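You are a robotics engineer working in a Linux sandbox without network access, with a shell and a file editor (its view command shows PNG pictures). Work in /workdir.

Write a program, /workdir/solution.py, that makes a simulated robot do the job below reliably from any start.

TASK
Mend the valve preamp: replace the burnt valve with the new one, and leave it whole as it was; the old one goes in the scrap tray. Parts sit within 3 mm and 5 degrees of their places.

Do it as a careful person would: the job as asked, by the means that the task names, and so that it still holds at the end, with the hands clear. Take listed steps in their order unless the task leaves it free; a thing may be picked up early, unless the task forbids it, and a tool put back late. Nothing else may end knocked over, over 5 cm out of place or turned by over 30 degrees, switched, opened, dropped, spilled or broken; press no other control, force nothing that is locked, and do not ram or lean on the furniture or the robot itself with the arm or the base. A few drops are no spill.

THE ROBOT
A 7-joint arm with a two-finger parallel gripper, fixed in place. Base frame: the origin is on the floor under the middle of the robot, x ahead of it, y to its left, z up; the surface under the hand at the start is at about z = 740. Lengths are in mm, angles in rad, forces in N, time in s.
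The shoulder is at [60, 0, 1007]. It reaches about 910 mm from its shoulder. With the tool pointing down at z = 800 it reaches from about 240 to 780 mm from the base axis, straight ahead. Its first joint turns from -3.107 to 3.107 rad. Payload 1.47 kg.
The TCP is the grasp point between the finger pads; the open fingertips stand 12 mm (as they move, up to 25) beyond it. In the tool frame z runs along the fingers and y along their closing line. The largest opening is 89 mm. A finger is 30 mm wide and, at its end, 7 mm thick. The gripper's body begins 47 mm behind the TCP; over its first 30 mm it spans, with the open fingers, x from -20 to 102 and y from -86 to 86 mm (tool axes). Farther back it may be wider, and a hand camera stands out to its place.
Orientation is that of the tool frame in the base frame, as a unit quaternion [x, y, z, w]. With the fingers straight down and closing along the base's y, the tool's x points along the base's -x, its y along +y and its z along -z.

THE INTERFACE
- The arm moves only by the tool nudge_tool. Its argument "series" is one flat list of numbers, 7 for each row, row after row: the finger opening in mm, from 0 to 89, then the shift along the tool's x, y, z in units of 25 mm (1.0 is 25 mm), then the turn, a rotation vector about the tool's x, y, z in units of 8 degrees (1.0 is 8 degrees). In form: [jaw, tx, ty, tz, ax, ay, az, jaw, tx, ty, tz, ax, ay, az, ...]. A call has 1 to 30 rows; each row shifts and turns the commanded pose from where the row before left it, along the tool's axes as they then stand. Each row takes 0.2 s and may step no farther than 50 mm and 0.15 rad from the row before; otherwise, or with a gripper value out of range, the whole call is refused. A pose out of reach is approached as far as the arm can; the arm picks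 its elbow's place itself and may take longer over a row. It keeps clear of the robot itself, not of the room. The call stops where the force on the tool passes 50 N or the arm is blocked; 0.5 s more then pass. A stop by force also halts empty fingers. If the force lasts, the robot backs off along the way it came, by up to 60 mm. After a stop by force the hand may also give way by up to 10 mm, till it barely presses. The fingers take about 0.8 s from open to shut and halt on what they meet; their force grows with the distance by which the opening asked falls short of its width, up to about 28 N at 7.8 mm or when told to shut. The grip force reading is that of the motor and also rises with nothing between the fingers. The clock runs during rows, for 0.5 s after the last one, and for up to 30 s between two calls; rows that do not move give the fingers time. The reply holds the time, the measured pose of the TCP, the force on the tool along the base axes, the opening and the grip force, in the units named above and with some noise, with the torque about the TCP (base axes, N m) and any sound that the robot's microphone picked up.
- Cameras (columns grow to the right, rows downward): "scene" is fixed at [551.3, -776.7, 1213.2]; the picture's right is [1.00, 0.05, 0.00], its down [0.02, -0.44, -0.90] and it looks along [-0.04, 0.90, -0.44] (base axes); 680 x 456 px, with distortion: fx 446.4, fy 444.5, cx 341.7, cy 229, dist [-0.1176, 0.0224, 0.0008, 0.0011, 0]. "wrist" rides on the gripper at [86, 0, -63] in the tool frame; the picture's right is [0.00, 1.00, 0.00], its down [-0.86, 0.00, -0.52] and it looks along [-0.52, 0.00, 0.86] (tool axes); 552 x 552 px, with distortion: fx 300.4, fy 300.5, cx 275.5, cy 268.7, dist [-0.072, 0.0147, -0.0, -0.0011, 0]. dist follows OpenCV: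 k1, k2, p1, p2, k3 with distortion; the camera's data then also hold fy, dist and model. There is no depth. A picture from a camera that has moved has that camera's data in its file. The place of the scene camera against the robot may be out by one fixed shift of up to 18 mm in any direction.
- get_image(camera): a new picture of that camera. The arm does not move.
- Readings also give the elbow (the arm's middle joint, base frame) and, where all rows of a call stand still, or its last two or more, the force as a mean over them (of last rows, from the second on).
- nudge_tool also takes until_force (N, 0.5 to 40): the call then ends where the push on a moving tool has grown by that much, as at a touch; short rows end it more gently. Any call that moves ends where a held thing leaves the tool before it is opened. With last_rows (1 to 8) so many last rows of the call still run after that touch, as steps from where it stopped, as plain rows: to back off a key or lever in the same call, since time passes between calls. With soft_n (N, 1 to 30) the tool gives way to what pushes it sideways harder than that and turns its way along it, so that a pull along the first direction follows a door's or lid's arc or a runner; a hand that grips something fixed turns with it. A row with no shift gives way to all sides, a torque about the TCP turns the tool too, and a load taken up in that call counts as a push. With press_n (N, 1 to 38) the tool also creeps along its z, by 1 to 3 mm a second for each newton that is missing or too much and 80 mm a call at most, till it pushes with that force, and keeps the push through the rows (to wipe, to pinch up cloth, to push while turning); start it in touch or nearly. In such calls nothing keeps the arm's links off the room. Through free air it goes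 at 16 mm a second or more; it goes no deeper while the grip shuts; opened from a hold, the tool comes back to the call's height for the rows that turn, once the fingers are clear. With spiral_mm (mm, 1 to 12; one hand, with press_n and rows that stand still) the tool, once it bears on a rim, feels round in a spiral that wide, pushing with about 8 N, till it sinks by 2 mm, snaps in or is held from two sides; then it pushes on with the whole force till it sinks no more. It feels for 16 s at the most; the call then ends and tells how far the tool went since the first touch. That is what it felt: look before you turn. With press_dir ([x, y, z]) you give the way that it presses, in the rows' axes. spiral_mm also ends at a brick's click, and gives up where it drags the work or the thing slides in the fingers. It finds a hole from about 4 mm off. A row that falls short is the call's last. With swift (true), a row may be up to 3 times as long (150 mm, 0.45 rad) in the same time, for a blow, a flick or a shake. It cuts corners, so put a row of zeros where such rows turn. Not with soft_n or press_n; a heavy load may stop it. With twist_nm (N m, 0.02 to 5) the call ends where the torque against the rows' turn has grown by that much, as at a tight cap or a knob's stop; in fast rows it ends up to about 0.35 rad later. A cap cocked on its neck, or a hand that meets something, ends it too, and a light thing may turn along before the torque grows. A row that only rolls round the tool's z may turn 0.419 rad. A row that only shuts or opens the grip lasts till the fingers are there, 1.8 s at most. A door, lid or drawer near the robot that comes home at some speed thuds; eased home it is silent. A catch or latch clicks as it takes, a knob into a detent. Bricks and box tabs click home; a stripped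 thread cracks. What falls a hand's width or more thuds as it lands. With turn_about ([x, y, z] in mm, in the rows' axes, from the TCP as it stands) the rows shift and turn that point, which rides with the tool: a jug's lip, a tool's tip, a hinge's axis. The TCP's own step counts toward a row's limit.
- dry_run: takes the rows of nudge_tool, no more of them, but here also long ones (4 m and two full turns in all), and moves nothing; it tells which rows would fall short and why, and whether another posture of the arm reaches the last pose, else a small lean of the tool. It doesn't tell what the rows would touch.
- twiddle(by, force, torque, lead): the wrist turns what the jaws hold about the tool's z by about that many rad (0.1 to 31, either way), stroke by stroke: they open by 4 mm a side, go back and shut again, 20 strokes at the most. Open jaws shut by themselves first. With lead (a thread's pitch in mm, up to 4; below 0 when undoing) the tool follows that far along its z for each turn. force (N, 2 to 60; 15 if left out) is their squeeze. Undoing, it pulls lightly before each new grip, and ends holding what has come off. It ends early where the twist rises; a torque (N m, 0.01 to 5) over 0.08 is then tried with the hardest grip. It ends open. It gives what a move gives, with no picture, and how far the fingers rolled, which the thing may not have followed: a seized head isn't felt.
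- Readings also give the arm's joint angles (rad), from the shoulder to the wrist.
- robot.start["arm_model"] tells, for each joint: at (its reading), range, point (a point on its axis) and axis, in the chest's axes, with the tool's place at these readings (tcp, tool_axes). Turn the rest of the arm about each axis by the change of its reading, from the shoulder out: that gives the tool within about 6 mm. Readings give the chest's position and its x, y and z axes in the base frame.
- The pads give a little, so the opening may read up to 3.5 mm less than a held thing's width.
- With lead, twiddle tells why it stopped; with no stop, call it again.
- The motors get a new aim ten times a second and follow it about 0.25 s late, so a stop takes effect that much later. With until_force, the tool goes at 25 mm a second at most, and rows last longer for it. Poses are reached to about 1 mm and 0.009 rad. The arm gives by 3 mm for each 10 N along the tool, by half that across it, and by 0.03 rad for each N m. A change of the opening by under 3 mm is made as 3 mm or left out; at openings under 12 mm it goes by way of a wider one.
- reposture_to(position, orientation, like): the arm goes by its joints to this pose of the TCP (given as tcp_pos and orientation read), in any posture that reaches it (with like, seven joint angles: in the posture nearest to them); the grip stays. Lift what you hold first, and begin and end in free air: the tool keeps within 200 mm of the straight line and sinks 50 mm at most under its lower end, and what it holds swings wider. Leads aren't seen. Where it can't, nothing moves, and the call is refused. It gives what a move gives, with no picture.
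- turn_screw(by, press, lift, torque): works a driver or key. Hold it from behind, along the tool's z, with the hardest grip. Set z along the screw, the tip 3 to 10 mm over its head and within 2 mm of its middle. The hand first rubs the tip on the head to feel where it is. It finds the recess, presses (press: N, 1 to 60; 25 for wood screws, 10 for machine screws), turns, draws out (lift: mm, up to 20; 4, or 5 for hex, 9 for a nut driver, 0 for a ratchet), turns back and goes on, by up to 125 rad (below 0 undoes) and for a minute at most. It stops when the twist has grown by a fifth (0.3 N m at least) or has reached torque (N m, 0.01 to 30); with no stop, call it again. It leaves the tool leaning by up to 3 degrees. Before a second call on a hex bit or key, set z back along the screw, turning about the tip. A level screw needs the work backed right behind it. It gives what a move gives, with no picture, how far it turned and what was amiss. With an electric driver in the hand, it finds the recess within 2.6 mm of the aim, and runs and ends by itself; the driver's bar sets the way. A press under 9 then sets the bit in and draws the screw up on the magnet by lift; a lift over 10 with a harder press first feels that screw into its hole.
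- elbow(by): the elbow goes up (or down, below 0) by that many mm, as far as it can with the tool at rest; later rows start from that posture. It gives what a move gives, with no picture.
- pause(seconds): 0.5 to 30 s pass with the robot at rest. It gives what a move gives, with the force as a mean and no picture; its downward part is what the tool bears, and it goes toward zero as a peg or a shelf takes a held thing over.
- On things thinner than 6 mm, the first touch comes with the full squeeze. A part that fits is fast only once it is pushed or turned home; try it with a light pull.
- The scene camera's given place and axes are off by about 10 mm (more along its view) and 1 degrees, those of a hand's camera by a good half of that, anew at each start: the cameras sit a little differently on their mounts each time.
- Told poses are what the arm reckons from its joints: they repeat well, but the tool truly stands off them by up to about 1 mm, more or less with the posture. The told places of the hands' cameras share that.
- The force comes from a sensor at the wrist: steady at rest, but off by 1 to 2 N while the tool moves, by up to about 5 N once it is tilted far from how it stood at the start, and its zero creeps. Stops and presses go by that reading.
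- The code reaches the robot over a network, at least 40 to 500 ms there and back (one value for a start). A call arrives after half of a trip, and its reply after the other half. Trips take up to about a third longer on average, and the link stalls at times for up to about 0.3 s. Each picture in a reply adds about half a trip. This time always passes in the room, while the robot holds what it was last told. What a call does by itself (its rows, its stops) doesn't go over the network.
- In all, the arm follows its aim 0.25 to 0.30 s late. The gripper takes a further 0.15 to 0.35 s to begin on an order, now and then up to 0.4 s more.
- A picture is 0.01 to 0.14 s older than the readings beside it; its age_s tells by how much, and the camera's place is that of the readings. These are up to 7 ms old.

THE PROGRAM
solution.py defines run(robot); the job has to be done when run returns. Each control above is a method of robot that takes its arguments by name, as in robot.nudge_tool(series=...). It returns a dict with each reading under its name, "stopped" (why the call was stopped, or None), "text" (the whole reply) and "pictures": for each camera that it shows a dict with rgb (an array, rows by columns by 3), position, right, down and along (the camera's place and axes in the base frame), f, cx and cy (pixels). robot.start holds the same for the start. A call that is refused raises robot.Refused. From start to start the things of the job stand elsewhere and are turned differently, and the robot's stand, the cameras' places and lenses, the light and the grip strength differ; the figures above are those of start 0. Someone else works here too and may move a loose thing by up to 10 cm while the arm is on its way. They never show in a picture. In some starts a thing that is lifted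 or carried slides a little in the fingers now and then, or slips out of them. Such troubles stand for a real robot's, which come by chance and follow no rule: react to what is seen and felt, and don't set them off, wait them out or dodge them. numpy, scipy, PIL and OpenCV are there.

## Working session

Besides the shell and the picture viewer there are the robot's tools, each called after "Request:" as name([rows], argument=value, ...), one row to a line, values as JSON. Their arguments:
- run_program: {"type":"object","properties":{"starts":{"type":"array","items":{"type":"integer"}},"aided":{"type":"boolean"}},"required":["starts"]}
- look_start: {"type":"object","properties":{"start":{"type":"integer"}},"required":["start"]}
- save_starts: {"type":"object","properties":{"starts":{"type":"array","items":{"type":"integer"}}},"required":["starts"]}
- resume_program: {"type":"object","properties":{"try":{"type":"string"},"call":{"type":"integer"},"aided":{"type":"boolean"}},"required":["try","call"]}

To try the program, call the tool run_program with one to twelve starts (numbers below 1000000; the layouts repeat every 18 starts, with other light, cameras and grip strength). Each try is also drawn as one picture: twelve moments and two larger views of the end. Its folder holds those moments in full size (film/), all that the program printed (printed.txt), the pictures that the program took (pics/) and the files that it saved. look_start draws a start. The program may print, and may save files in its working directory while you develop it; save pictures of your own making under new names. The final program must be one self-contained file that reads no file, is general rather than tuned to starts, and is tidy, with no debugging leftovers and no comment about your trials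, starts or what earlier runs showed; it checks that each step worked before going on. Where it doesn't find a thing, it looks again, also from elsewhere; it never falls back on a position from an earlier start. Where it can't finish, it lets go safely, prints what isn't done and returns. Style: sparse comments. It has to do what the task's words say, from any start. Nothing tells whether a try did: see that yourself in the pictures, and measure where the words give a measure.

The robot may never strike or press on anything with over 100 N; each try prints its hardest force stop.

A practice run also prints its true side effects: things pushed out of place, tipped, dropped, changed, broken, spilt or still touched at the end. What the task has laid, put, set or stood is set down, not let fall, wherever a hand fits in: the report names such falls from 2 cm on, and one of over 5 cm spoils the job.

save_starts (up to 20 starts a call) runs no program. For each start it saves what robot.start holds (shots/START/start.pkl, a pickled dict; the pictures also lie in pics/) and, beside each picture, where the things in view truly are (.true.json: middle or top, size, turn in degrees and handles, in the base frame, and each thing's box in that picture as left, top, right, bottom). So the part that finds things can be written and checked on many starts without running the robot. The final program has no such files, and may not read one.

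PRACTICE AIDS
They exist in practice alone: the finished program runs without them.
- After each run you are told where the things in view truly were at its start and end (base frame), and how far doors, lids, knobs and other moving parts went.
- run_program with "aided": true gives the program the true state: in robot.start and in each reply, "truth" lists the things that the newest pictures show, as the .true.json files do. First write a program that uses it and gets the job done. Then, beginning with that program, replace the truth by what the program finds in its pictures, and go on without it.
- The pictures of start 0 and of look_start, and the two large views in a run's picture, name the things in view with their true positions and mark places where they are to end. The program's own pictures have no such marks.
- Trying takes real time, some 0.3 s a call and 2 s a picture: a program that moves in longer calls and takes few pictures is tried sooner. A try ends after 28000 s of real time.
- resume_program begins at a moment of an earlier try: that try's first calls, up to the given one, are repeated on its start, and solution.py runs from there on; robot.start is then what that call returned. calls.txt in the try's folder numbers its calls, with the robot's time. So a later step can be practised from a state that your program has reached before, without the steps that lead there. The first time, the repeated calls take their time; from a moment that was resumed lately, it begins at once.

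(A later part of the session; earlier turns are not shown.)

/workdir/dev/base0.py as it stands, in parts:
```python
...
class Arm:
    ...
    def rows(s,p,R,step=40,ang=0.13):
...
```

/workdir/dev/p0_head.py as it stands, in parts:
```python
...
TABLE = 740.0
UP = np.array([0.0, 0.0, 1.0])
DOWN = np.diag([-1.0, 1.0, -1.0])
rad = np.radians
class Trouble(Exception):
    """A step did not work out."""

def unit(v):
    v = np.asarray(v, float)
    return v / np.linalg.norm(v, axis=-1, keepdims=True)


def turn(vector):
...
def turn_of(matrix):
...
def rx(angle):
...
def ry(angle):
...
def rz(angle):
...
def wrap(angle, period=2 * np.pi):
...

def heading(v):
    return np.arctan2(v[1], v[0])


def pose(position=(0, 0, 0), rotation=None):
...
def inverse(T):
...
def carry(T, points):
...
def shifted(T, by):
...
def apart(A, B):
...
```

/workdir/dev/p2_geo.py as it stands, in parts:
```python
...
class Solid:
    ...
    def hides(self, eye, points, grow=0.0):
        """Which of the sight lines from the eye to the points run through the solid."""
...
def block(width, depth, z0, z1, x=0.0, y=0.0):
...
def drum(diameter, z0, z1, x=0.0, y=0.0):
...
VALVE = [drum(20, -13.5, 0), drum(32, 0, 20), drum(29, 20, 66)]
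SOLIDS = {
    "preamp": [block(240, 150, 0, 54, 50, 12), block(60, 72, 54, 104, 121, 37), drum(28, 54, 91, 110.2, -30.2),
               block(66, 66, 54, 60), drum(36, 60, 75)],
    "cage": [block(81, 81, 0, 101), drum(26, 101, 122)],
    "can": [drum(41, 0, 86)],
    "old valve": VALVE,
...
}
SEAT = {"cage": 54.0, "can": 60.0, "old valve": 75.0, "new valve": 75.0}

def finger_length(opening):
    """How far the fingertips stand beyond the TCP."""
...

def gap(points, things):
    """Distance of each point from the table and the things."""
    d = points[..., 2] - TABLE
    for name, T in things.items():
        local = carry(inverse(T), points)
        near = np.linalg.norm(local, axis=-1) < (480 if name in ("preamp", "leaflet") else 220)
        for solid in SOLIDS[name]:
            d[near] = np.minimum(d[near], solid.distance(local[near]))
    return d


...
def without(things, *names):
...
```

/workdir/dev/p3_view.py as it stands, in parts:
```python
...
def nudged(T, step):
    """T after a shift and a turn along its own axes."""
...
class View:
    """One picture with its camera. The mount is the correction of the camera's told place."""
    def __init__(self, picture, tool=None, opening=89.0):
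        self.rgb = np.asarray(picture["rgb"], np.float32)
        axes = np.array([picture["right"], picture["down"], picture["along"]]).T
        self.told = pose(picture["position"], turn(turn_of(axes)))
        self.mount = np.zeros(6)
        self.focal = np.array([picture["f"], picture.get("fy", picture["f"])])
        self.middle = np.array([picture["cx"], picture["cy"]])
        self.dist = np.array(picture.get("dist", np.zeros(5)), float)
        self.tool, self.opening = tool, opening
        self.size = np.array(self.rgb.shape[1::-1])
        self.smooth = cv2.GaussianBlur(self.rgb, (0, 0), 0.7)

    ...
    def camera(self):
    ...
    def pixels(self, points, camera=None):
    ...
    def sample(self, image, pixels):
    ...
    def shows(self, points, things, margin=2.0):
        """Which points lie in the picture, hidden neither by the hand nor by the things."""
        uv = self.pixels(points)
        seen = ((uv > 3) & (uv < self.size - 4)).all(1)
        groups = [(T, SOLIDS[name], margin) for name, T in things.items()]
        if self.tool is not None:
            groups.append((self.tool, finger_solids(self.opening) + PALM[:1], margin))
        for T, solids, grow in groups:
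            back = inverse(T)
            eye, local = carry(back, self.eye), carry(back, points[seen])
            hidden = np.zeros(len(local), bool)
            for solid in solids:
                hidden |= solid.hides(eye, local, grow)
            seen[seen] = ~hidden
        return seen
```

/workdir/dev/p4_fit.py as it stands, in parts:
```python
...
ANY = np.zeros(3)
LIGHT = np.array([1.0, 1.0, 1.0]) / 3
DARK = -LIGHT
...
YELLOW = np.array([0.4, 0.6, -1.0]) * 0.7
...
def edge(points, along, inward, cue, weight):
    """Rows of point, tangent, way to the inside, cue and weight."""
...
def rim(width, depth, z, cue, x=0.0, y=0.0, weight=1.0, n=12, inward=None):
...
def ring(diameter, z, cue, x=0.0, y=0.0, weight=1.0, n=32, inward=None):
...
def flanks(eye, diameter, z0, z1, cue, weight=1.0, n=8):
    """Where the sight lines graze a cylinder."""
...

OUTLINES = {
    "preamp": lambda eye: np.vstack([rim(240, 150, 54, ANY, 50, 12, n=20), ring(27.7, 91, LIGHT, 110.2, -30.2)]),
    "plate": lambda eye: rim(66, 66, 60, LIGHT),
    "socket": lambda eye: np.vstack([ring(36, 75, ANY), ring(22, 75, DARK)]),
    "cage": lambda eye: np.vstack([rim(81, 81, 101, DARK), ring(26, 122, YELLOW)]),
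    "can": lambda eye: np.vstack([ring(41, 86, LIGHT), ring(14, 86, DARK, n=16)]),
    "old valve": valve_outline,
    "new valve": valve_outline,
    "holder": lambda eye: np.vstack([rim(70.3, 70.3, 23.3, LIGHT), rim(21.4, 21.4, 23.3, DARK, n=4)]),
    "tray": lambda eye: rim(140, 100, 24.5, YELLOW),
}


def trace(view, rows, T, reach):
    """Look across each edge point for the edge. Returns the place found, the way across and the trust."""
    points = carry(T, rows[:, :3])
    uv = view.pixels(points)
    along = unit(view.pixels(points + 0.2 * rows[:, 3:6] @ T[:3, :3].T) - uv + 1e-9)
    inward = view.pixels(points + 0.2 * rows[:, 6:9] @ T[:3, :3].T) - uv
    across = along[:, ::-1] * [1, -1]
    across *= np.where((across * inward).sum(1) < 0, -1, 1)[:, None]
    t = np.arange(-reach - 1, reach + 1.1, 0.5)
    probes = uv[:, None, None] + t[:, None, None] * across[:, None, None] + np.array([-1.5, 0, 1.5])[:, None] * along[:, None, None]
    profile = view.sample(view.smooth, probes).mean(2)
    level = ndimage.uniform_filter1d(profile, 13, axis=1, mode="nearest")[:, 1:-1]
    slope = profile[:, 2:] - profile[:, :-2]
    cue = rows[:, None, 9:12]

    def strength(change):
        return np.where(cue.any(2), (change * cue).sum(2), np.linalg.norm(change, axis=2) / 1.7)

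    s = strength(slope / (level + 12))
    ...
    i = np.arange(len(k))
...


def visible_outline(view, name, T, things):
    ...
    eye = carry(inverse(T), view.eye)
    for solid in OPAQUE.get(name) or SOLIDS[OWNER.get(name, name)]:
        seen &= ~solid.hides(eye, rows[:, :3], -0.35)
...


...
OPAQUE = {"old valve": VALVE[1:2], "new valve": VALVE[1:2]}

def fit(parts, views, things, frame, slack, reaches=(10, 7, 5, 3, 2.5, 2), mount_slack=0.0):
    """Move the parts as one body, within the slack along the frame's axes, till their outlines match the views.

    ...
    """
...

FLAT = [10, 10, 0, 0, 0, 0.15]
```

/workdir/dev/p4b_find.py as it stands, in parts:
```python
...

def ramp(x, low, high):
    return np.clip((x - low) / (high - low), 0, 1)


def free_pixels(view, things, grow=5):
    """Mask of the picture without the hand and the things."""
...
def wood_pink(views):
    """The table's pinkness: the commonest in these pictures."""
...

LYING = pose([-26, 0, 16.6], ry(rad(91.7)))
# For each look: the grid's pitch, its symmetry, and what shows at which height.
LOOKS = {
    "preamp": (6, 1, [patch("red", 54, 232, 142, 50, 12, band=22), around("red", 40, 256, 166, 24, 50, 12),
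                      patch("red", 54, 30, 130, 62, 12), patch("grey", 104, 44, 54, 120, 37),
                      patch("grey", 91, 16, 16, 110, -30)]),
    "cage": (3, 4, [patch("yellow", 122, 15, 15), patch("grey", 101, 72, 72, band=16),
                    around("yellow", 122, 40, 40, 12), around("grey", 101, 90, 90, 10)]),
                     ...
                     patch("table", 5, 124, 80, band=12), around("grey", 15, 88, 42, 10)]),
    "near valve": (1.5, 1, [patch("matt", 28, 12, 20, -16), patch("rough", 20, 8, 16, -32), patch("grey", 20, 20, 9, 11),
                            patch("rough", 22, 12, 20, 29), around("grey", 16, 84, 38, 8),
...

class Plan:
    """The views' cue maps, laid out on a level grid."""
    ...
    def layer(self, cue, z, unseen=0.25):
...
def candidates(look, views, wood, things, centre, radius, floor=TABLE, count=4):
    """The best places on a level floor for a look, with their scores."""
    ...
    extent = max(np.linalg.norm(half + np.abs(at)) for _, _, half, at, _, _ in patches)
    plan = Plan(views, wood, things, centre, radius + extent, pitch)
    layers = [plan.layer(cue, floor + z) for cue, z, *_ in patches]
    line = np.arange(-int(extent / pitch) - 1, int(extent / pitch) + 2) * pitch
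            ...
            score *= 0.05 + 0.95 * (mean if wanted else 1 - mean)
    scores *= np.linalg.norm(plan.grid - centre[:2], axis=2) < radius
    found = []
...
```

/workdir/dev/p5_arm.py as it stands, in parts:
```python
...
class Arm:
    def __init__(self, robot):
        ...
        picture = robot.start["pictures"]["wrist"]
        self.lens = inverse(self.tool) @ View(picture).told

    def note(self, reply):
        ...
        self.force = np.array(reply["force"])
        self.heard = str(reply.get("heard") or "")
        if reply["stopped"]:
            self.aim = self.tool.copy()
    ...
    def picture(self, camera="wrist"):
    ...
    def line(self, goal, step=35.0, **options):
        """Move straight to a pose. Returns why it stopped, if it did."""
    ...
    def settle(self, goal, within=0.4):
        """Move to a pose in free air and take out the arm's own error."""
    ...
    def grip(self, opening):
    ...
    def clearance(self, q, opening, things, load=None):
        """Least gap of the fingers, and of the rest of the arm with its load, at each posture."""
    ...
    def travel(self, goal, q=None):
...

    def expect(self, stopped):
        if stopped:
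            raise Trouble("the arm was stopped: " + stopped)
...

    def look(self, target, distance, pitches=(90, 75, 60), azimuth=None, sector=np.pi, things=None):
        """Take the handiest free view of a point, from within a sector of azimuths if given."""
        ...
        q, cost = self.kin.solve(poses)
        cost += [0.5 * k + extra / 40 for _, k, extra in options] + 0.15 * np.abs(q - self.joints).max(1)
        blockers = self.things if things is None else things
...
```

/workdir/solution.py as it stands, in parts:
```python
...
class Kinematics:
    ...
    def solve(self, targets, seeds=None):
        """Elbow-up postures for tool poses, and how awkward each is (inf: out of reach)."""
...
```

View /workdir/m.png

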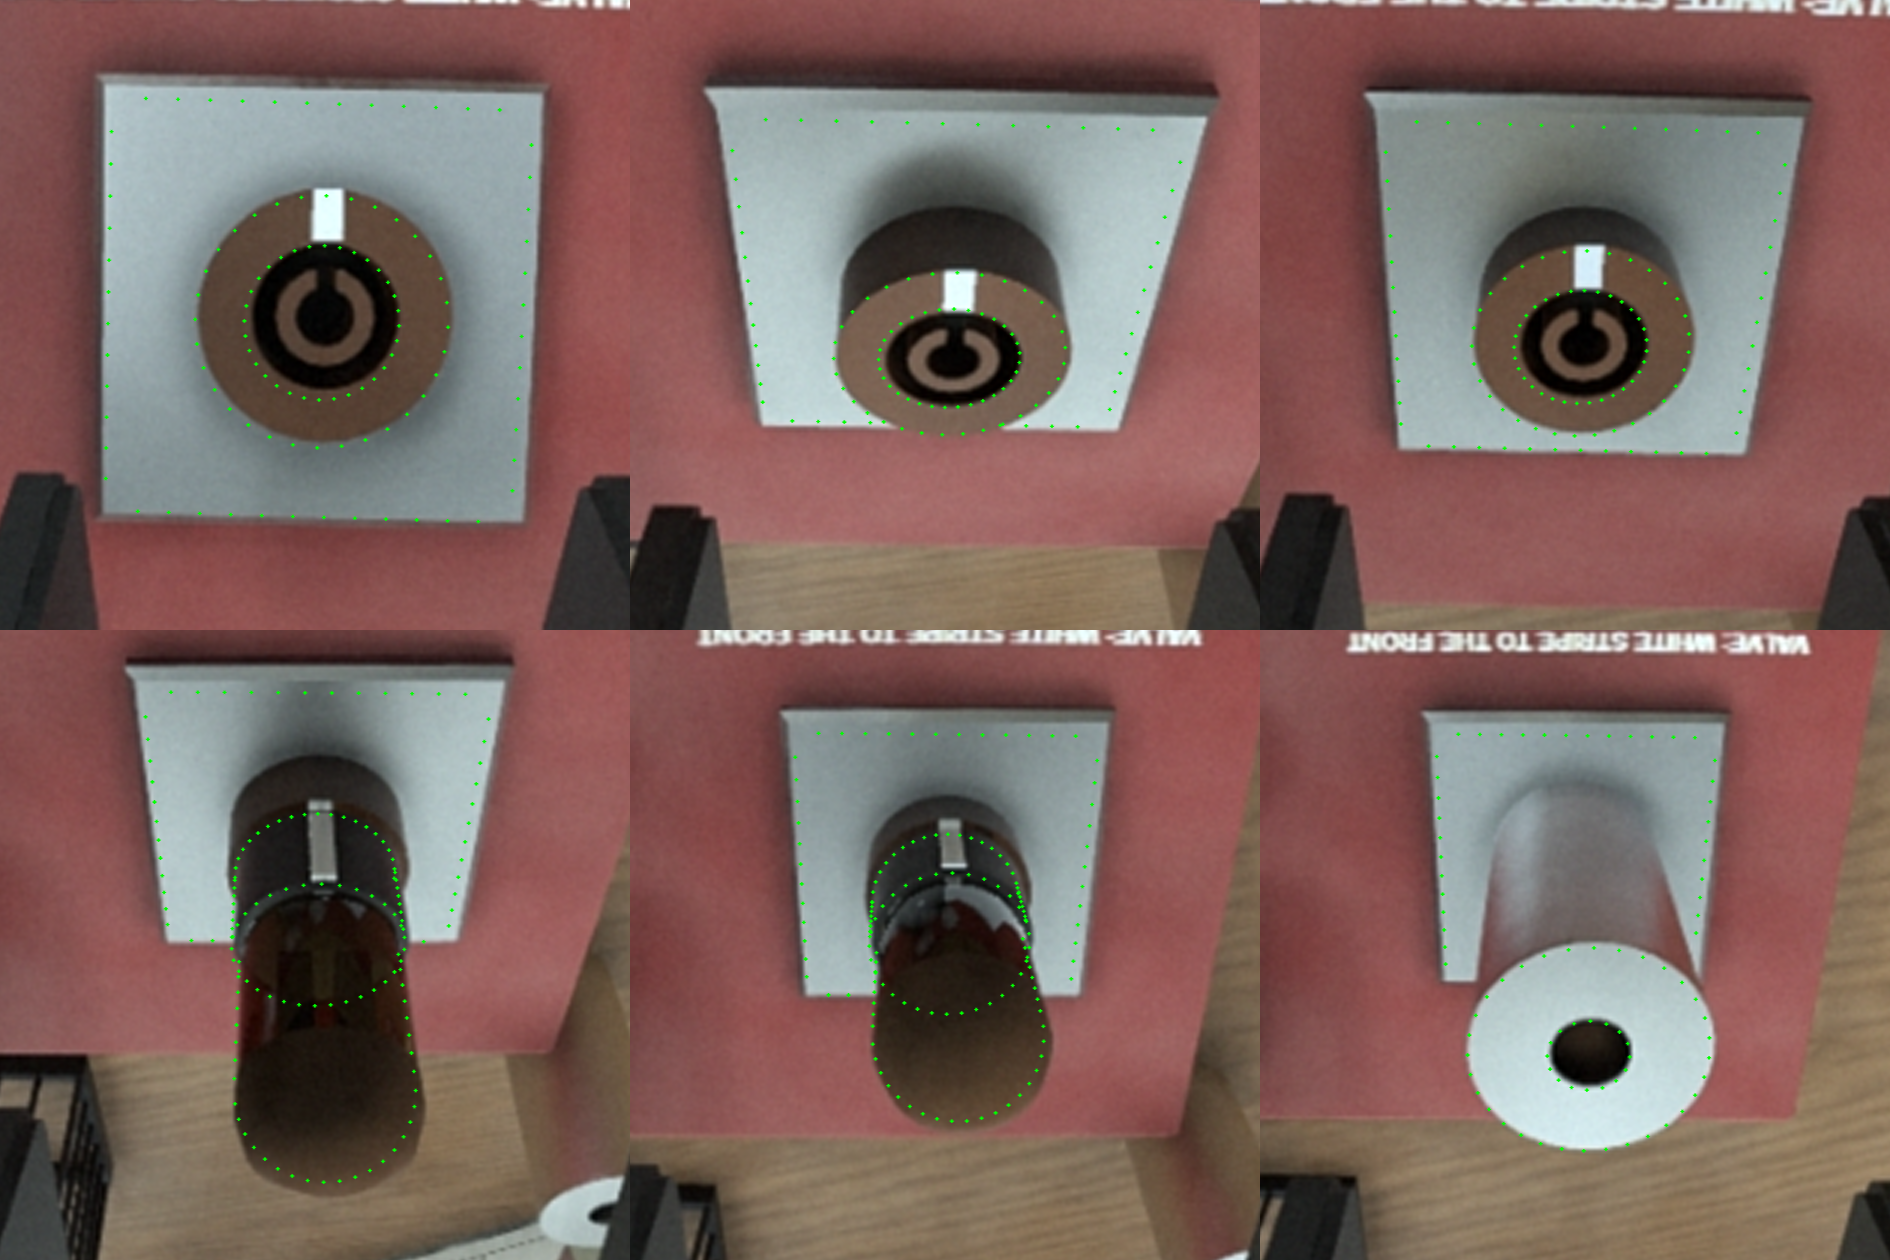

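```bash
cd /workdir/dev; python3 - <<'E'
s=open('p4_fit.py').read()
a=s.index("OUTLINES = "); b=s.index("def trace")
s=s[:a]+'''OUTLINES = {
    "preamp": lambda eye: np.vstack([rim(239.6, 149.8, 54, ANY, 49.9, 12.1, 0.3, 20),
                                     ring(27.7, 91, LIGHT, 110.2, -30.2, 0.5)]),
    "plate": lambda eye: rim(68.6, 68.6, 60.3, LIGHT, n=16),
    "socket": lambda eye: np.vstack([ring(36, 75.3, ANY), ring(20.6, 75.3, DARK)]),
    "cage": lambda eye: np.vstack([rim(81, 81, 101.1, DARK), rim(81, 81, 0, DARK, weight=0.5, inward=UP),
                                   ring(26.1, 121.8, YELLOW, weight=0.6)]),
    "can": lambda eye: np.vstack([ring(41.3, 86.3, LIGHT, n=40), ring(13.4, 86.3, DARK, n=20),
                                  flanks(eye, 41, 4, 80, ANY, 0.3), ring(41, 0, ANY, weight=0.3, inward=UP)]),
    "old valve": valve_outline,
    "new valve": valve_outline,
    "holder": lambda eye: np.vstack([rim(70.3, 70.3, 23, LIGHT), rim(21.4, 21.4, 23, DARK, n=4)]),
    "tray": lambda eye: rim(140, 100, 24.5, YELLOW),
    "leaflet": lambda eye: np.vstack(
        [edge(np.linspace([-200, 1, 3], [200, 1, 3], 30), [1, 0, 0], LEAN, LIGHT, 1)]
        + [edge([x, 0, 0] + np.outer(np.arange(10, 200, 12), LEAN), LEAN, [-x, 0, 0], LIGHT, 1) for x in (-210, 210)]),
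}
LEAN = unit([0, 134, 265])
OWNER = {"plate": "preamp", "socket": "preamp"}


'''+s[b:]
a=s.index("    for solid in OPAQUE.get"); b=s.index("def fit(")
s=s[:a]+'''    for solid in OWN_COVER[OWNER.get(name, name)]:
        seen &= ~solid.hides(eye, rows[:, :3], -0.35)
    return rows[seen]


'''+s[b:]
s=s.replace("\n\nFLAT = [10, 10, 0, 0, 0, 0.15]\n","\n\nFLAT = [10, 10, 0, 0, 0, 0.15]\n")
s+='''

def stripe_angle(view, T, things):
    """By how much a valve's white stripe is turned from where its pose has it, and how sure that is."""
    eye = carry(inverse(T), view.eye)
    angles = heading(eye) + rad(np.arange(-80, 80.1, 0.5))
    out = 16.9 * np.c_[np.cos(angles), np.sin(angles), 0 * angles]
    points = carry(T, out[:, None] + np.outer(np.arange(4, 17), UP))
    seen = view.shows(points.reshape(-1, 3), things).reshape(points.shape[:2]).mean(1) > 0.8
    seen &= (out @ eye > 16.9 ** 2)
    light = np.percentile(view.sample(view.smooth, view.pixels(points)).min(2), 40, axis=1)
    inside = ndimage.uniform_filter1d(light, 15)
    beside = np.maximum(np.roll(inside, 27), np.roll(inside, -27))
    contrast = np.log((inside + 6) / (beside + 6)) * ndimage.minimum_filter1d(seen, 61, mode="constant")
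    k = contrast.argmax()
    near = slice(max(k - 24, 0), k + 25)
    lit = ramp(light[near], beside[k], 0.3 * beside[k] + 0.7 * inside[k] + 1e-3) + 1e-9
    return wrap(np.average(angles[near], weights=lit) + np.pi / 2), contrast[k]
'''
open('p4_fit.py','w').write(s)
s=open('p2_geo.py').read()
s=s.replace("block(66, 66, 54, 60), drum(36, 60, 75)]","block(68, 68, 54, 60), drum(36, 60, 75)]")
s=s.replace('SEAT = {','''COVER = {**SOLIDS, "cage": [block(81, 81, 98, 101), drum(26, 101, 122)]}
OWN_COVER = {**SOLIDS, "old valve": VALVE[1:2], "new valve": VALVE[1:2], "leaflet": []}
SEAT = {''')
open('p2_geo.py','w').write(s)
s=open('p3_view.py').read()
s=s.replace("groups = [(T, SOLIDS[name], margin)","groups = [(T, COVER[name], margin)")
open('p3_view.py','w').write(s)
s=open('p4b_find.py').read()
s=s.replace("LYING = pose([-26, 0, 16.6], ry(rad(91.7)))","LYING = pose([-26, 0, 16.4], ry(rad(91.7)) @ rz(np.pi))")
s=s.replace('''def ramp(x, low, high):
    return np.clip((x - low) / (high - low), 0, 1)


''','').replace("class Plan:","class Chart:").replace("plan = Plan(","chart = Chart(").replace("plan.layer","chart.layer").replace("plan.grid","chart.grid")
open('p4b_find.py','w').write(s)
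s=open('p0_head.py').read()
s=s.replace("def heading(v):",'''def ramp(x, low, high):
    return np.clip((x - low) / (high - low), 0, 1)


def heading(v):''')
open('p0_head.py','w').write(s)
E
cat > p6_job.py <<'E'
# ---------------------------------------------------------------- grasps

SPINS = rad(np.arange(0, 360, 15))
OPENING = {"cage": 50.0, "can": 62.0, "old valve": 50.0, "new valve": 50.0}
WIDTH = {"cage": 26.0, "can": 41.0, "old valve": 29.0, "new valve": 29.0}
HEIGHT = {"cage": 122.0, "can": 86.0, "old valve": 66.0, "new valve": 66.0}
# Heights over its seat at which a part may catch on the way down.
CATCHES = {"cage": (92, 6), "can": (81, 35, 15), "old valve": (14,), "new valve": (14,)}


def hold(name, tilt, spin=0.0, depth=15.0):
    """Tool pose in a thing's frame, tilted from its axis, with a corner of the pads that deep past the axis."""
    R = ry(tilt) @ rx(np.pi)
    side = 1 if tilt >= 0 else -1
    corner = R @ [-15 * side * (1 if abs(tilt) <= np.pi / 2 else -1), 0, 24.5]
    along = np.interp(abs(tilt), rad([0, 30, 45, 60, 75, 90, 91, 110]), [31, 38, 42, 48, 52, 52, 24, 28])
    along += {"cage": 73.5, "can": 20}.get(name, 0)
    return pose(rotation=rz(spin)) @ pose([-side * depth, 0, along] - corner, R)


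def standing_holds(name, tilts, depth=15.0):
    return [(hold(name, rad(tilt), spin, depth), cost) for tilt, cost in tilts for spin in SPINS]


def lying_holds(name, tilts, rolls=(0,)):
    return [(hold(name, rad(tilt), rad(roll) + np.pi * (tilt < 0), 12.5 - 0.33 * abs(roll)), cost + abs(roll) / 12)
            for tilt, cost in tilts for roll in rolls]


def laid(ground, grasp, roll=0.0):
    """Pose of a valve that lies at a place with the hand above it."""
    return ground @ LYING @ pose(rotation=rz(roll - heading(-grasp[:3, 2])))


def centred(in_hand, name):
    """The pads bring a round thing's axis into the plane between them."""
    middle = carry(in_hand, (HEIGHT[name] - 22) * UP) * [1, 0, 1]
    axis = in_hand[:3, 2]
    R = turn(np.cross(axis, unit(axis * [1, 0, 1]))) @ in_hand[:3, :3]
    return pose(middle - (HEIGHT[name] - 22) * R[:, 2], R)


def ground_of(T, floor):
    """The place on a floor of a valve that lies there."""
    return pose([*carry(T, 26 * UP)[:2], floor], rz(heading(T[:3, 2])))


# ---------------------------------------------------------------- the job

class Job:
    def __init__(self, robot):
        self.robot = robot
        self.arm = Arm(robot)
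        self.things = self.arm.things
        self.at = {"cage": "preamp", "can": "preamp", "old valve": "preamp", "new valve": "table"}
        self.fast = {"cage", "can", "old valve"}
        self.wood = 0.0
        self.overview = []

    # ------------------------------------------------------------ looking

    def bearing(self, T):
        return heading(T[:3, 3] - self.arm.kin.shoulder)

    def seat(self, name):
        return shifted(self.things["preamp"], SEAT[name] * UP)

    def move_with(self, name, T):
        """Note a thing's new place, and that of what stands on it."""
        motion = T @ inverse(self.things[name]) if name in self.things else np.eye(4)
        self.things[name] = T
        for other, where in self.at.items():
            if where == name and other in self.things:
                self.things[other] = motion @ self.things[other]

    def scenery(self, name=None):
        """What may hide a thing, the load of the hand included."""
        things = without(self.things, name)
        if self.arm.held not in (None, name):
            things[self.arm.held] = self.arm.tool @ self.arm.in_hand
        return things

    def search(self, name, look, views, centre, radius, floor=TABLE, ignore=()):
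        """Places where the views show a thing, the likeliest first, with their scores and outline shares."""
        hiding = without(self.scenery(name), *ignore)
        rest = LYING if "valve" in look else np.eye(4)
        found = []
        for score, ground in candidates(look, views, self.wood, hiding, centre, radius, floor):
            motion, share = fit({name: ground @ rest}, views, self.scenery(name), ground, FLAT)
            found.append((score, share, motion @ ground))
        return sorted(found, key=lambda f: -f[0] ** 2 * (0.3 + f[1]))

    def look_down(self, azimuth, reach=580):
        target = [*(self.arm.kin.shoulder + reach * rz(azimuth)[:, 0])[:2], TABLE]
        self.overview.append(self.arm.look(target, 470, (90, 78), azimuth + np.pi, 0.3))

    def find_preamp(self):
        arm = self.arm
        scene = arm.picture("scene")
        _, guess = candidates("preamp", [scene], wood_pink([scene]), {}, np.array([300.0, 0.0]), 750, count=1)[0]
        middle = self.bearing(guess @ pose([50, 12, 0]))
        self.things.clear()
        self.overview = []
        for azimuths in (middle + np.array([-0.55, 0, 0.55]), (-1.4, -0.7, 0, 0.7, 1.4)):
            for azimuth in azimuths:
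                self.look_down(azimuth)
            self.wood = wood_pink(self.overview)
            for _, P in candidates("preamp", self.overview, self.wood, {}, np.array([300.0, 0.0]), 700):
                if candidates("cage", self.overview, self.wood, {}, P[:2, 3], 25, TABLE + SEAT["cage"])[0][0] > 0.7:
                    self.things["preamp"] = P
                    self.things.update({name: self.seat(name) for name in ("cage", "can", "old valve")})
                    return
        raise Trouble("the preamp is not in sight")

    def calibrate(self):
        """Find the hand camera's true place, and the preamp's, from views all round the cage."""
        arm, P = self.arm, self.things["preamp"]
        views = list(self.overview)
        for spin in (2.1, 0, -2.1):
            arm.travel(pose(P[:3, 3] + 240 * UP, rz(self.bearing(P) + np.pi + spin) @ DOWN))
            views.append(arm.picture())
        loose = [6, 6, 9, 0.015, 0.015, 0.015]
        rng = np.random.default_rng(0)
        for attempt in range(25):
            for view in views:
                view.mount = arm.mount + rng.normal(size=6) * loose * (attempt > 0)
            motion = np.eye(4)
            for names, reaches in ((["cage"], (24, 16, 10, 6, 4)), (["cage", "preamp"], (8, 5, 3, 2, 2))):
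                things = {name: motion @ T for name, T in self.things.items()}
                step, share = fit({name: things[name] for name in names}, views, things, P, FLAT, reaches, loose)
                motion = step @ motion
            if share > 0.7:
                arm.mount = views[0].mount
                self.move_with("preamp", motion @ P)
                return
        raise Trouble("the views of the preamp do not agree")

    def find_the_rest(self):
        P = self.things["preamp"]
        for name, look, radius, least in (("leaflet", "leaflet", 700, 0.55), ("tray", "tray", 650, 0.75),
                                          ("holder", "holder", 650, 0.8)):
            for offset, reach in ((0.3, 750), (-0.3, 750), (1.1, 580), (-1.1, 580), (None, None)):
                score, share, T = self.search(name, look, self.overview, P[:2, 3], radius)[0]
                if score > least and share > 0.35:
                    self.things[name] = T
                    break
                if offset is None:
                    raise Trouble(f"the {name} is not in sight")
                self.look_down(self.bearing(P) + offset, reach)
        self.hunt("new valve", P[:3, 3], 600, self.overview)

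    def hunt(self, name, centre, radius, views=()):
        """Find a valve that lies on the table."""
        views = list(views)
        for offset in (0, 0.35, -0.35, 0.9, -0.9):
            if offset or not views:
                self.look_down(self.bearing(pose(centre)) + offset)
                views.append(self.overview[-1])
            tried = []
            for score, _, ground in self.search(name, "valve", views, centre[:2], radius):
                if score > 0.55 and all(apart(ground, T) > 40 for T in tried):
                    tried.append(ground)
                    if self.inspect_lying(name, ground[:3, 3], 130):
                        return
        raise Trouble(f"the {name} is not in sight")

    def inspect_lying(self, name, centre, radius, floor=TABLE):
        try:
            view = self.arm.look([*centre[:2], floor + 16], 210, things=without(self.things, name))
        except Trouble:
            return False
        score, share, ground = self.search(name, "near valve", [view], centre[:2], radius, floor)[0]
        if score > 0.78 and share > 0.45:
            self.things[name] = ground @ LYING
            self.at[name] = "table"
            return True
        return False

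    def relocate(self, name):
        """Look for a thing that stands on the table, near where it was."""
        was = self.things[name]
        riders = [other for other, where in self.at.items() if where == name]
        height = {"preamp": 54, "cage": 110, "can": 86}.get(name, 22)
        distance = 380 if name == "preamp" else 290
        azimuth, sector = None, np.pi
        for extra in (0, 60, 120):
            view = self.arm.look(was[:3, 3] + height * UP, distance + extra, azimuth=azimuth, sector=sector,
                                 things=without(self.things, name, *riders))
            score, share, T = self.search(name, name, [view], was[:2, 3], 130 + extra, ignore=riders)[0]
            if score > 0.62 and share > 0.55:
                spin = heading(T[:3, 0]) - heading(was[:3, 0])
                spin = 0 if name == "can" else wrap(spin, 2 * np.pi / LOOKS[name][1])
                self.move_with(name, pose(T[:3, 3], rz(heading(was[:3, 0]) + spin)))
                return
            azimuth, sector = heading(view.camera[:3, 2]) + np.pi, 2.0
        raise Trouble(f"the {name} is not in sight")

    def confirm(self, name, view):
        """Refine the place of a thing in a near view. False if it is not there."""
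        T = self.things[name]
        parts, frame, slack, least = {name: T}, T, [3, 3, 0.7, 0, 0, 0.04], 0.55
        if name == "preamp":
            inside = [other for other, where in self.at.items() if where == "preamp"]
            parts.update({} if "cage" in inside else {"plate": T} if inside else {"plate": T, "socket": T})
            parts.update({other: self.things[other] for other in ("cage", "can") if other in inside and other in self.fast})
            if "cage" in parts:
                parts.pop("can", None)
        elif "valve" in name:
            least = 0.3
            if self.at[name] == "table":
                frame = ground_of(T, TABLE)
            else:
                slack = [1, 1, 0.7, 0, 0, 0]
        elif name == "can":
            slack = [3, 3, 0.7, 0, 0, 0]
        motion, share = fit(parts, [view], self.scenery(name), frame, slack, (12, 8, 5, 3, 2.5, 2))
        if share < least or apart(motion @ frame, frame) > 8:
            return False
        self.move_with(name, motion @ T)
        return True

    def follow(self, view):
        """See how the load sits in the hand, which it may have slid in."""
        arm, name = self.arm, self.arm.held
        T, pads = view.tool @ arm.in_hand, view.tool @ pose([0, 0, 10])
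        spin = 0.02 if name == "cage" else 0.003

        def match(start, slack, reaches):
            motion, share = fit({name: start @ T}, [view], {}, pads, slack, reaches)
            return share, motion @ start @ T

        share, best = match(np.eye(4), [1, 0.4, 1, 0.003, 0.015, spin], (6, 4, 3, 2, 2))
        starts = [shifted(nudged(pads, np.array([x, 0, 0, 0, pivot, 0])), along * T[:3, 2]) @ inverse(pads)
                  for x in (-5, 0, 5) for along in (-16, -10, -4, 2, 8) for pivot in (-0.2, -0.07, 0.07, 0.2)]
        slid = max((match(start, [4, 0.4, 4, 0.003, 0.1, 3 * spin], (12, 7, 4, 3, 2)) for start in starts),
                   key=lambda m: m[0])
        if slid[0] > share + 0.1:
            share, best = slid
        arm.in_hand = inverse(view.tool) @ best
        return share

    def read_stripe(self, azimuths):
        """Look at the standing new valve from these sides till its stripe is seen."""
        name = "new valve"
        for azimuth in azimuths:
            T = self.things[name]
            try:
                view = self.arm.look(T[:3, 3] + 22 * UP, 150, (48, 58, 38), heading(T[:3, 1]) + azimuth, 0.55,
                                     without(self.things, name), 1.5)
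            except Trouble:
                continue
            if not (self.confirm(self.at[name], view) and self.confirm(name, view)):
                raise Trouble("the new valve is not where it was")
            angle, contrast = stripe_angle(view, self.things[name], self.scenery(name))
            if contrast > 0.45:
                self.things[name] = self.things[name] @ pose(rotation=rz(angle))
                return True
        return False

    # ------------------------------------------------------------ planning

    def spots(self, room, count=8):
        """Bare places on the table within easy reach, away from the things and from the ways to them."""
        shoulder, P = self.arm.kin.shoulder, self.things["preamp"]
        chart = Chart(self.overview, self.wood, {}, P[:2, 3], 600, 10)
        bare = cv2.medianBlur(chart.layer("table", TABLE, 0.0), 3) > 0.4
        rim_gap = 10 * ndimage.distance_transform_edt(bare)
        points = np.dstack([chart.grid, np.full(bare.shape, TABLE + 15)])
        clear = gap(points, self.things, table=False)
        reach = np.linalg.norm(chart.grid - shoulder[:2], axis=2)
        cost = (np.linalg.norm(chart.grid - P[:2, 3], axis=2) / 300 + ramp(clear, room + 110, room) * 2
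                + ramp(rim_gap, room + 70, room) + ramp(reach, 560, 700) * 3 + ramp(reach, 380, 280) * 3)
        for name in ("holder", "tray"):
            way = self.things[name][:2, 3] - chart.grid
            cost += 2.5 * ramp(np.linalg.norm(way - 90 * unit(self.things[name][:2, 3] - shoulder[:2]), axis=2), 260, 120)
        cost[(rim_gap < room) | (clear < room + 10)] = np.inf
        found = []
        while len(found) < count and np.isfinite(cost.min()):
            k = np.unravel_index(cost.argmin(), cost.shape)
            found.append((np.r_[chart.grid[k], TABLE], cost[k]))
            cost[np.linalg.norm(chart.grid - chart.grid[k], axis=2) < 60] = np.inf
        return found

    def rate(self, poses, name, things, lift):
        """How awkward it is to work at each of these tool poses and to rise from there."""
        unique, back = np.unique(np.round(poses, 5) + 0.0, axis=0, return_inverse=True)
        q, cost = self.arm.kin.solve(unique)
        for height in (0, 0.4 * lift, lift):
            ok = np.flatnonzero(np.isfinite(cost))
            if len(ok):
                q[ok], awkward = self.arm.kin.solve([shifted(T, height * UP) for T in unique[ok]], q[ok])
                fingers, rest = self.arm.clearance(q[ok], OPENING[name], things)
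                cost[ok] += np.where((fingers < 1.5) | (rest < 7), np.inf,
                                     0.2 * awkward + ramp(rest, 30, 7) + 0.5 * ramp(fingers, 10, 2))
        return cost[back.ravel()]

    def lift_for(self, name, where):
        return CATCHES[name][0] + 28 if where in ("preamp", "holder") else 45

    def plan(self, name, holds, where, targets):
        """The best grasp and target. targets(grasp) lists poses of the thing with their costs."""
        arm = self.arm
        if arm.held == name:
            holds = [(inverse(arm.in_hand), 0.0)]
        else:
            costs = self.rate(np.array([self.things[name] @ G for G, _ in holds]), name, self.things,
                              self.lift_for(name, self.at[name]))
            holds = [(G, cost + extra) for (G, extra), cost in zip(holds, costs) if np.isfinite(cost)]
        options = [(G, T, cost + extra) for G, cost in holds for T, extra in targets(G)]
        if options:
            costs = self.rate(np.array([T @ G for G, T, _ in options]), name, without(self.things, name),
                              self.lift_for(name, where)) + [cost for _, _, cost in options]
            if np.isfinite(costs.min()):
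                return options[costs.argmin()][:2]
        raise NoWay(f"the hand cannot take the {name} to the {where}")

    # ------------------------------------------------------------ handling

    def pick(self, name, grasp):
        arm, where = self.arm, self.at[name]
        arm.grip(OPENING[name])
        arm.travel(shifted(self.things[name] @ grasp, 40 * UP))
        view = arm.picture()
        for thing in ([where] if where in self.things else []) + ([] if name in self.fast else [name]):
            if not self.confirm(thing, view):
                raise Trouble(f"the {thing} is not where it was")
        goal = self.things[name] @ grasp
        arm.settle(shifted(goal, 30 * UP), 1.0)
        arm.expect(arm.line(goal, 6, until_force=8))
        arm.settle(goal, 0.7)
        arm.grip(0)
        if abs(arm.width - WIDTH[name]) > 4:
            raise Trouble(f"the fingers did not close on the {name}")
        arm.held, arm.in_hand = name, centred(inverse(arm.tool) @ self.things.pop(name), name)
        self.at[name] = "hand"
        self.fast.discard(name)
        arm.expect(arm.line(shifted(arm.aim, 16 * UP), 2.5))
        arm.expect(arm.line(shifted(arm.aim, (self.lift_for(name, where) - 16) * UP), 12))

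    def hover(self, name, where, target):
        """Carry the load over its target and check both. Returns the target as seen from there."""
        arm = self.arm
        arm.travel(shifted(target @ inverse(arm.in_hand), self.lift_for(name, where) * UP))
        view = arm.picture()
        self.follow(view)
        if where in self.things:
            was = self.things[where]
            if not self.confirm(where, view):
                self.relocate(where)
                raise Trouble(f"the {where} was not where it had been")
            target = self.things[where] @ inverse(was) @ target
        return target

    def lower(self, target, catches=(), force=5):
        """Lower the load by touch. Where it catches on a rim, feel round for the way in."""
        arm = self.arm
        goal = target @ inverse(arm.in_hand)
        offsets = [radius * rz(2 * np.pi * k / n)[:, 0] for radius, n in ((1.3, 6), (2.6, 12)) for k in range(n)]
        offset = np.zeros(3)

        def sink(height, step):
            return arm.line(shifted(arm.aim, (goal[2, 3] + height - arm.aim[2, 3]) * UP), step, until_force=force)

        arm.settle(shifted(goal, (arm.aim[2, 3] - goal[2, 3]) * UP), 1.0)
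        stages = [catch + 5 for catch in catches or (4,)] + [-7]
        while True:
            height = next(h for h in stages if h < arm.tool[2, 3] - goal[2, 3] - 2 or h < 0)
            stopped = sink(height, 2 if height < 0 else 4)
            arm.check_load()
            above = arm.tool[2, 3] - goal[2, 3]
            if not stopped and height < 0:
                raise Trouble(f"nothing bears the {arm.held}")
            if not stopped:
                arm.settle(shifted(goal, height * UP + offset))
            elif above < 4 or not catches and above < 10:
                return
            elif offsets and catches:
                offset = offsets.pop(0)
                arm.line(shifted(arm.aim, 3.5 * UP))
                arm.settle(shifted(goal, (above + 3.5) * UP + offset))
            else:
                raise Trouble(f"the {arm.held} does not go down")

    def release(self, where):
        arm, name = self.arm, self.arm.held
        self.things[name] = arm.tool @ arm.in_hand
        self.at[name] = where
        arm.held = None
        arm.grip(OPENING[name])
        arm.expect(arm.line(shifted(arm.aim, 60 * UP), 15))

    def transfer(self, name, holds, where, targets):
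        grasp, target = self.plan(name, holds, where, targets)
        if self.arm.held != name:
            self.pick(name, grasp)
            _, target = self.plan(name, None, where, targets)
        target = self.hover(name, where, target)
        self.arm.sounds = ""
        self.lower(target, CATCHES[name] if where in ("preamp", "holder") else (), 7 if where == "preamp" else 4)
        self.release(where)
        self.things[name] = pose([*self.things[name][:2, 3], target[2, 3]], target[:3, :3])

    # ------------------------------------------------------------ the steps

    def upright_holds(self, name):
        tilts = {"cage": [(0, 0)], "can": [(0, 0), (15, 2), (-15, 2.5), (30, 3)]}.get(
            name, [(0, 0), (12, 0.5), (24, 1), (36, 1.6), (-12, 1.2), (-24, 2), (-36, 3)])
        return standing_holds(name, tilts)

    def park(self, name):
        spots = self.spots(70 if name == "cage" else 45)
        R = rz(heading(self.things["preamp"][:3, 0]))
        self.transfer(name, self.upright_holds(name), "table", lambda G: [
            (pose(place, rz(spin) @ R), cost + 0.3 * abs(spin)) for place, cost in spots for spin in (0, 0.8, -0.8)])

    def scrap(self):
        name = "old valve"
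        tilts = [(45, 0), (35, 0.6), (55, 0.6)]
        holds = standing_holds(name, tilts, 11) if self.at[name] != "table" else lying_holds(name, tilts + [(70, 0), (90, 0)])
        self.transfer(name, holds, "tray", lambda G: [
            (laid(self.things["tray"] @ pose(4 * UP, rz(spin)), G, roll), abs(np.sin(spin)) + 6 * abs(roll))
            for spin in SPINS for roll in (0, 0.17, -0.17)])

    def stand_up(self):
        name, holder = "new valve", self.things["holder"]
        outward = self.bearing(holder)
        try:
            self.transfer(name, lying_holds(name, [(45, 0), (35, 0.8), (52, 0.8)]), "holder", lambda G: [
                (pose(holder[:3, 3] + 22 * UP, rz(spin)), 0.8 * np.sin(spin - outward)) for spin in SPINS])
        except NoWay:
            self.lay_handy()

    def lay_handy(self):
        """Lay the new valve where the hand can take it aslant."""
        name, spots = "new valve", self.spots(60)
        holds = lying_holds(name, [(90, 0), (-90, 0), (70, 0.2), (-70, 0.2), (110, 0.5), (-110, 0.5), (50, 0.3)],
                            (0, 10, -10, 20, -20))

        def targets(G):
            roll = wrap(heading(-G[:3, 2])) if self.arm.held is None else 0
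            return [(laid(pose(place, rz(self.bearing(pose(place)) + np.pi + spin)), G, roll), cost + 0.5 * abs(spin))
                    for place, cost in spots for spin in (0, 0.6, -0.6)]

        self.transfer(name, holds, "table", targets)
        self.locate(name)

    def put_in(self, name):
        if name == "new valve" and self.at[name] == "holder" and not self.read_stripe((0, 1.2, -1.2, 2.4, -2.4)):
            self.transfer(name, self.upright_holds(name), "holder", lambda G: [
                (self.spun(name, spin), 3 - abs(spin)) for spin in (0.7, 1.1, 1.5, 2, 2.5)])
            return
        self.transfer(name, self.upright_holds(name), "preamp", lambda G: [(self.seat(name), 0)])

    def spun(self, name, spin):
        T = self.things[name] if name in self.things else self.arm.tool @ self.arm.in_hand
        return pose(self.things["holder"][:3, 3] + 22 * UP, rz(heading(T[:3, 0]) + spin))

    def push_home(self, name):
        arm = self.arm
        if name == "new valve":
            if not self.read_stripe((0, 0, 0.8, -0.8)):
                raise Trouble("the stripe is not in sight")
            if abs(wrap(heading(self.things[name][:3, 0]) - heading(self.things["preamp"][:3, 0]))) > rad(2.5):
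                self.put_in(name)
                return
        opening = 20.0 if name == "can" else 0.0
        top = self.seat(name)[:3, 3] + (HEIGHT[name] + finger_length(opening)) * UP
        poses = np.array([pose(top, rz(spin) @ DOWN) for spin in SPINS])
        swing = [np.linalg.norm(turn_of(T[:3, :3].T @ arm.aim[:3, :3])) for T in poses]
        goal = poses[np.argmin(self.rate(poses, name, without(self.things, name), 40) + swing)]
        arm.travel(shifted(goal, 25 * UP))
        arm.grip(opening)
        arm.settle(shifted(goal, 8 * UP), 0.7)
        for force in (3, 19, 8, 7):
            if force > 3 and "snap" in arm.sounds:
                break
            arm.line(shifted(arm.aim, -14 * UP), 2 if force == 3 else 1, until_force=force)
        arm.line(shifted(arm.aim, 8 * UP), 3)
        arm.line(shifted(arm.aim, 35 * UP), 15)
        if "snap" not in arm.sounds:
            raise Trouble(f"the {name} did not snap home")
        self.fast.add(name)
        self.things[name] = self.seat(name)

    def locate(self, name):
        """Look afresh for a loose thing."""
        where, T = self.at[name], self.things[name]
        if where in self.things:
            self.relocate(where)
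        elif "valve" not in name:
            self.relocate(name)
        else:
            centre = carry(T, 26 * UP)
            if not self.inspect_lying(name, centre, 130):
                del self.things[name]
                self.hunt(name, centre, 350)

    def next_step(self):
        at = self.at
        if at["old valve"] != "tray":
            if at["new valve"] in ("table", "hand"):
                return "new valve", self.stand_up
            for name in ("cage", "can"):
                if at[name] != "table":
                    return name, lambda: self.park(name)
            return "old valve", self.scrap
        for name in ("new valve", "can", "cage"):
            if name in self.fast:
                continue
            if at[name] == "preamp":
                return name, lambda: self.push_home(name)
            if name == "new valve" and at[name] == "table":
                return name, self.stand_up
            return name, lambda: self.put_in(name)
        return None, None

    def work(self):
        self.find_preamp()
        self.calibrate()
        self.find_the_rest()
        for _ in range(30):
            name, step = self.next_step()
            if step is None:
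                break
            step()
        self.arm.line(shifted(self.arm.aim, 80 * UP))


def run(robot):
    Job(robot).work()
E
python3 - <<'E'
s=open('p0_head.py').read()
s=s.replace('''def unit(v):''','''class NoWay(Trouble):
    """No grasp serves both the place a thing is at and the place it is to go to."""


def unit(v):''')
open('p0_head.py','w').write(s)
s=open('p2_geo.py').read()
s=s.replace("def gap(points, things):","def gap(points, things, table=True):").replace("    d = points[..., 2] - TABLE\n","    d = points[..., 2] - TABLE + (0 if table else 1000)\n").replace('(480 if name in ("preamp", "leaflet") else 220)','(520 if name in ("preamp", "leaflet") else 280)')
open('p2_geo.py','w').write(s)
s=open('p5_arm.py').read()
s=s.replace('        self.heard = str(reply.get("heard") or "")\n','        self.sounds += str(reply.get("heard") or "")\n')
s=s.replace("        self.mount = np.zeros(6)\n        self.note","        self.mount = np.zeros(6)\n        self.sounds = \"\"\n        self.note")
s=s.replace("        self.lens = inverse(self.tool) @ View(picture).told\n","        self.told_lens = inverse(self.tool) @ View(picture).told\n\n    @property\n    def lens(self):\n        return nudged(self.told_lens, self.mount)\n")
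s=s.replace('''    def expect(self, stopped):
''','''    def check_load(self):
        if self.held and self.width < WIDTH[self.held] - 6:
            raise Trouble(f"the {self.held} has left the hand")

    def expect(self, stopped):
        self.check_load()
''')
s=s.replace("pitches=(90, 75, 60), azimuth=None, sector=np.pi, things=None):","pitches=(90, 75, 60, 45), azimuth=None, sector=np.pi, things=None, aim=0.0):")
s=s.replace("cost += [0.5 * k + extra / 40 for _, k, extra in options] + 0.15 * np.abs(q - self.joints).max(1)","cost += [0.5 * k + extra / 40 + aim * abs(a - azimuths.mean()) for a, k, extra in options]\n        cost += 0.15 * np.abs(q - self.joints).max(1)")
open('p5_arm.py','w').write(s)
E
cat > p9_dev.py <<'E'


# ---- development wrapper
import pickle, time, traceback
np.set_printoptions(precision=1, suppress=True, linewidth=220)
LOG = []; TRUTH = {}; _run = run; STATE = {}
TN = {'cage':'guard cage','can':'shield can','old valve':'burnt valve','new valve':'new valve','holder':'valve holder','tray':'scrap tray'}
def brief(T): return '%s yaw %.1f tilt %.1f' % (T[:3,3], np.degrees(heading(T[:3,0])), np.degrees(np.arccos(np.clip(T[2,2],-1,1))))
class Spy:
    def __init__(s, robot): s.r = robot; s.n = 0
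    def __getattr__(s, k):
        f = getattr(s.r, k)
        if not callable(f) or k == 'Refused': return f
        def call(**kw):
            o = f(**kw); s.n += 1
            for t in o.get('truth') or []: TRUTH[t['name']] = t
            job = STATE.get('job')
            if k == 'get_image' and job:
                a = job.arm
                LOG.append(dict(n=s.n, pic=o['pictures'][kw['camera']], camera=kw['camera'], tool=a.tool, width=a.width, truth=o.get('truth'), mount=a.mount.copy(), things={k: v.copy() for k, v in job.things.items()},
                                held=a.held, in_hand=a.in_hand, at=dict(job.at), fast=set(job.fast), wood=job.wood, stack=[f.name for f in traceback.extract_stack()[-12:]]))
                print('      [%d] picture #%d' % (s.n, len(LOG) - 1))
            elif o.get('stopped') or o.get('heard'):
                print('      [%d] %s %s F %s w %s heard %s | %s' % (s.n, k, np.array(o['tcp_pos']), np.array(o['force']), o['width'], o.get('heard'), (o['stopped'] or '')[:70]))
            return o
        return call
def watch(cls, name, after=None):
    f = getattr(cls, name)
    def g(self, *a, **k):
        head = '%s(%s)' % (name, ','.join(x for x in a if isinstance(x, str)))
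        if after is None: print('== %s t=%.0f call %d' % (head, STATE['job'].arm.reply['time'], STATE['spy'].n))
        t0 = time.process_time(); before = dict(STATE['job'].things); ih = STATE['job'].arm.in_hand
        try: r = f(self, *a, **k)
        except Trouble as e:
            print('   !! %s: %s' % (head, e)); raise
        if after: print('   %s %s [%.1fs]' % (head, after(self, a, r, before, ih), time.process_time() - t0))
        return r
    setattr(cls, name, g)
_fit = fit
def fit(*a, **k):
    r = _fit(*a, **k); STATE.setdefault('shares', []).append(r[1]); return r
_sa = stripe_angle
def stripe_angle(*a):
    r = _sa(*a); print('   stripe %.1f contrast %.2f' % (np.degrees(r[0]), r[1])); return r
def tdesc(n):
    t = TRUTH.get(TN.get(n)); return '' if not t else ' | truth %s yaw %s tilt %s' % (t.get('centre') or t.get('top'), t.get('yaw'), t.get('tilt'))
def ihd(s, a, r, b, ih):
    n = s.arm.held; d = inverse(ih) @ s.arm.in_hand; T = s.arm.tool @ s.arm.in_hand
    return 'share %.2f (first %.2f) moved %s rot %s middle %s%s' % (r, STATE['shares'][-61], d[:3,3], np.degrees(turn_of(d[:3,:3])), carry(T, {'cage':61,'can':43}.get(n,26)*UP), tdesc(n))
for n in ('find_preamp','find_the_rest','park','scrap','stand_up','lay_handy','put_in','push_home','locate','relocate','hunt','pick','lower','recover','final_check','find_fallen'):
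    if hasattr(Job, n): watch(Job, n)
watch(Job, 'calibrate', lambda s,a,r,b,ih: 'share %.2f mount %s %s preamp %s%s' % (STATE['shares'][-1], s.arm.mount[:3], np.degrees(s.arm.mount[3:]), brief(s.things['preamp']), tdesc('cage')))
watch(Job, 'search', lambda s,a,r,b,ih: ' | '.join('%.2f %.2f %s %.0f' % (x[0], x[1], x[2][:2,3], np.degrees(heading(x[2][:3,0]))) for x in r[:2]) + tdesc(a[0]))
watch(Job, 'confirm', lambda s,a,r,b,ih: '%s share %.2f moved %s %.1f' % (r, STATE['shares'][-1], (s.things[a[0]] - b[a[0]])[:3,3], np.degrees(turn_of(s.things[a[0]][:3,:3] @ b[a[0]][:3,:3].T)[2])))
watch(Job, 'follow', ihd)
watch(Job, 'plan', lambda s,a,r,b,ih: 'tilt %.0f spin %.0f target %s' % (np.degrees(np.arctan2(-r[0][2,0], -r[0][2,2])), np.degrees(heading(np.cross(UP, r[0][:3,1]))), brief(r[1])))
watch(Job, 'release', lambda s,a,r,b,ih: ' '.join('%s %s' % (n, brief(T)) for n, T in s.things.items() if n not in b))
_init = Job.__init__
def init(self, robot): _init(self, robot); STATE['job'] = self
Job.__init__ = init
def run(robot):
    STATE['spy'] = Spy(robot)
    try: _run(STATE['spy'])
    except Exception: traceback.print_exc(file=__import__('sys').stdout)
    finally:
        pickle.dump(LOG, open('log.pkl', 'wb')); print('END t=%.0f calls %d pics %d cpu %.0f' % (STATE['job'].arm.reply['time'], STATE['spy'].n, len(LOG), time.process_time()))
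E
cat > build.sh <<'E'
#!/bin/bash
cd /workdir/dev
python3 - "$@" <<'P'
import sys
parts=['p0_head','p1_kin','p2_geo','p3_view','p4_fit','p4b_find','p5_arm','p6_job']
src='\n\n\n'.join(open(p+'.py').read().strip('\n') for p in parts)+'\n'
open('final.py','w').write(src)
open('/workdir/solution.py','w').write(src+(open('p9_dev.py').read() if 'final' not in sys.argv else ''))
P
python3 -m pyflakes final.py 2>/dev/null || python3 -m py_compile /workdir/solution.py
E
chmod +x build.sh; ./build.sh; wc final.py
```

```text
 1339  7853 62971 final.py
```

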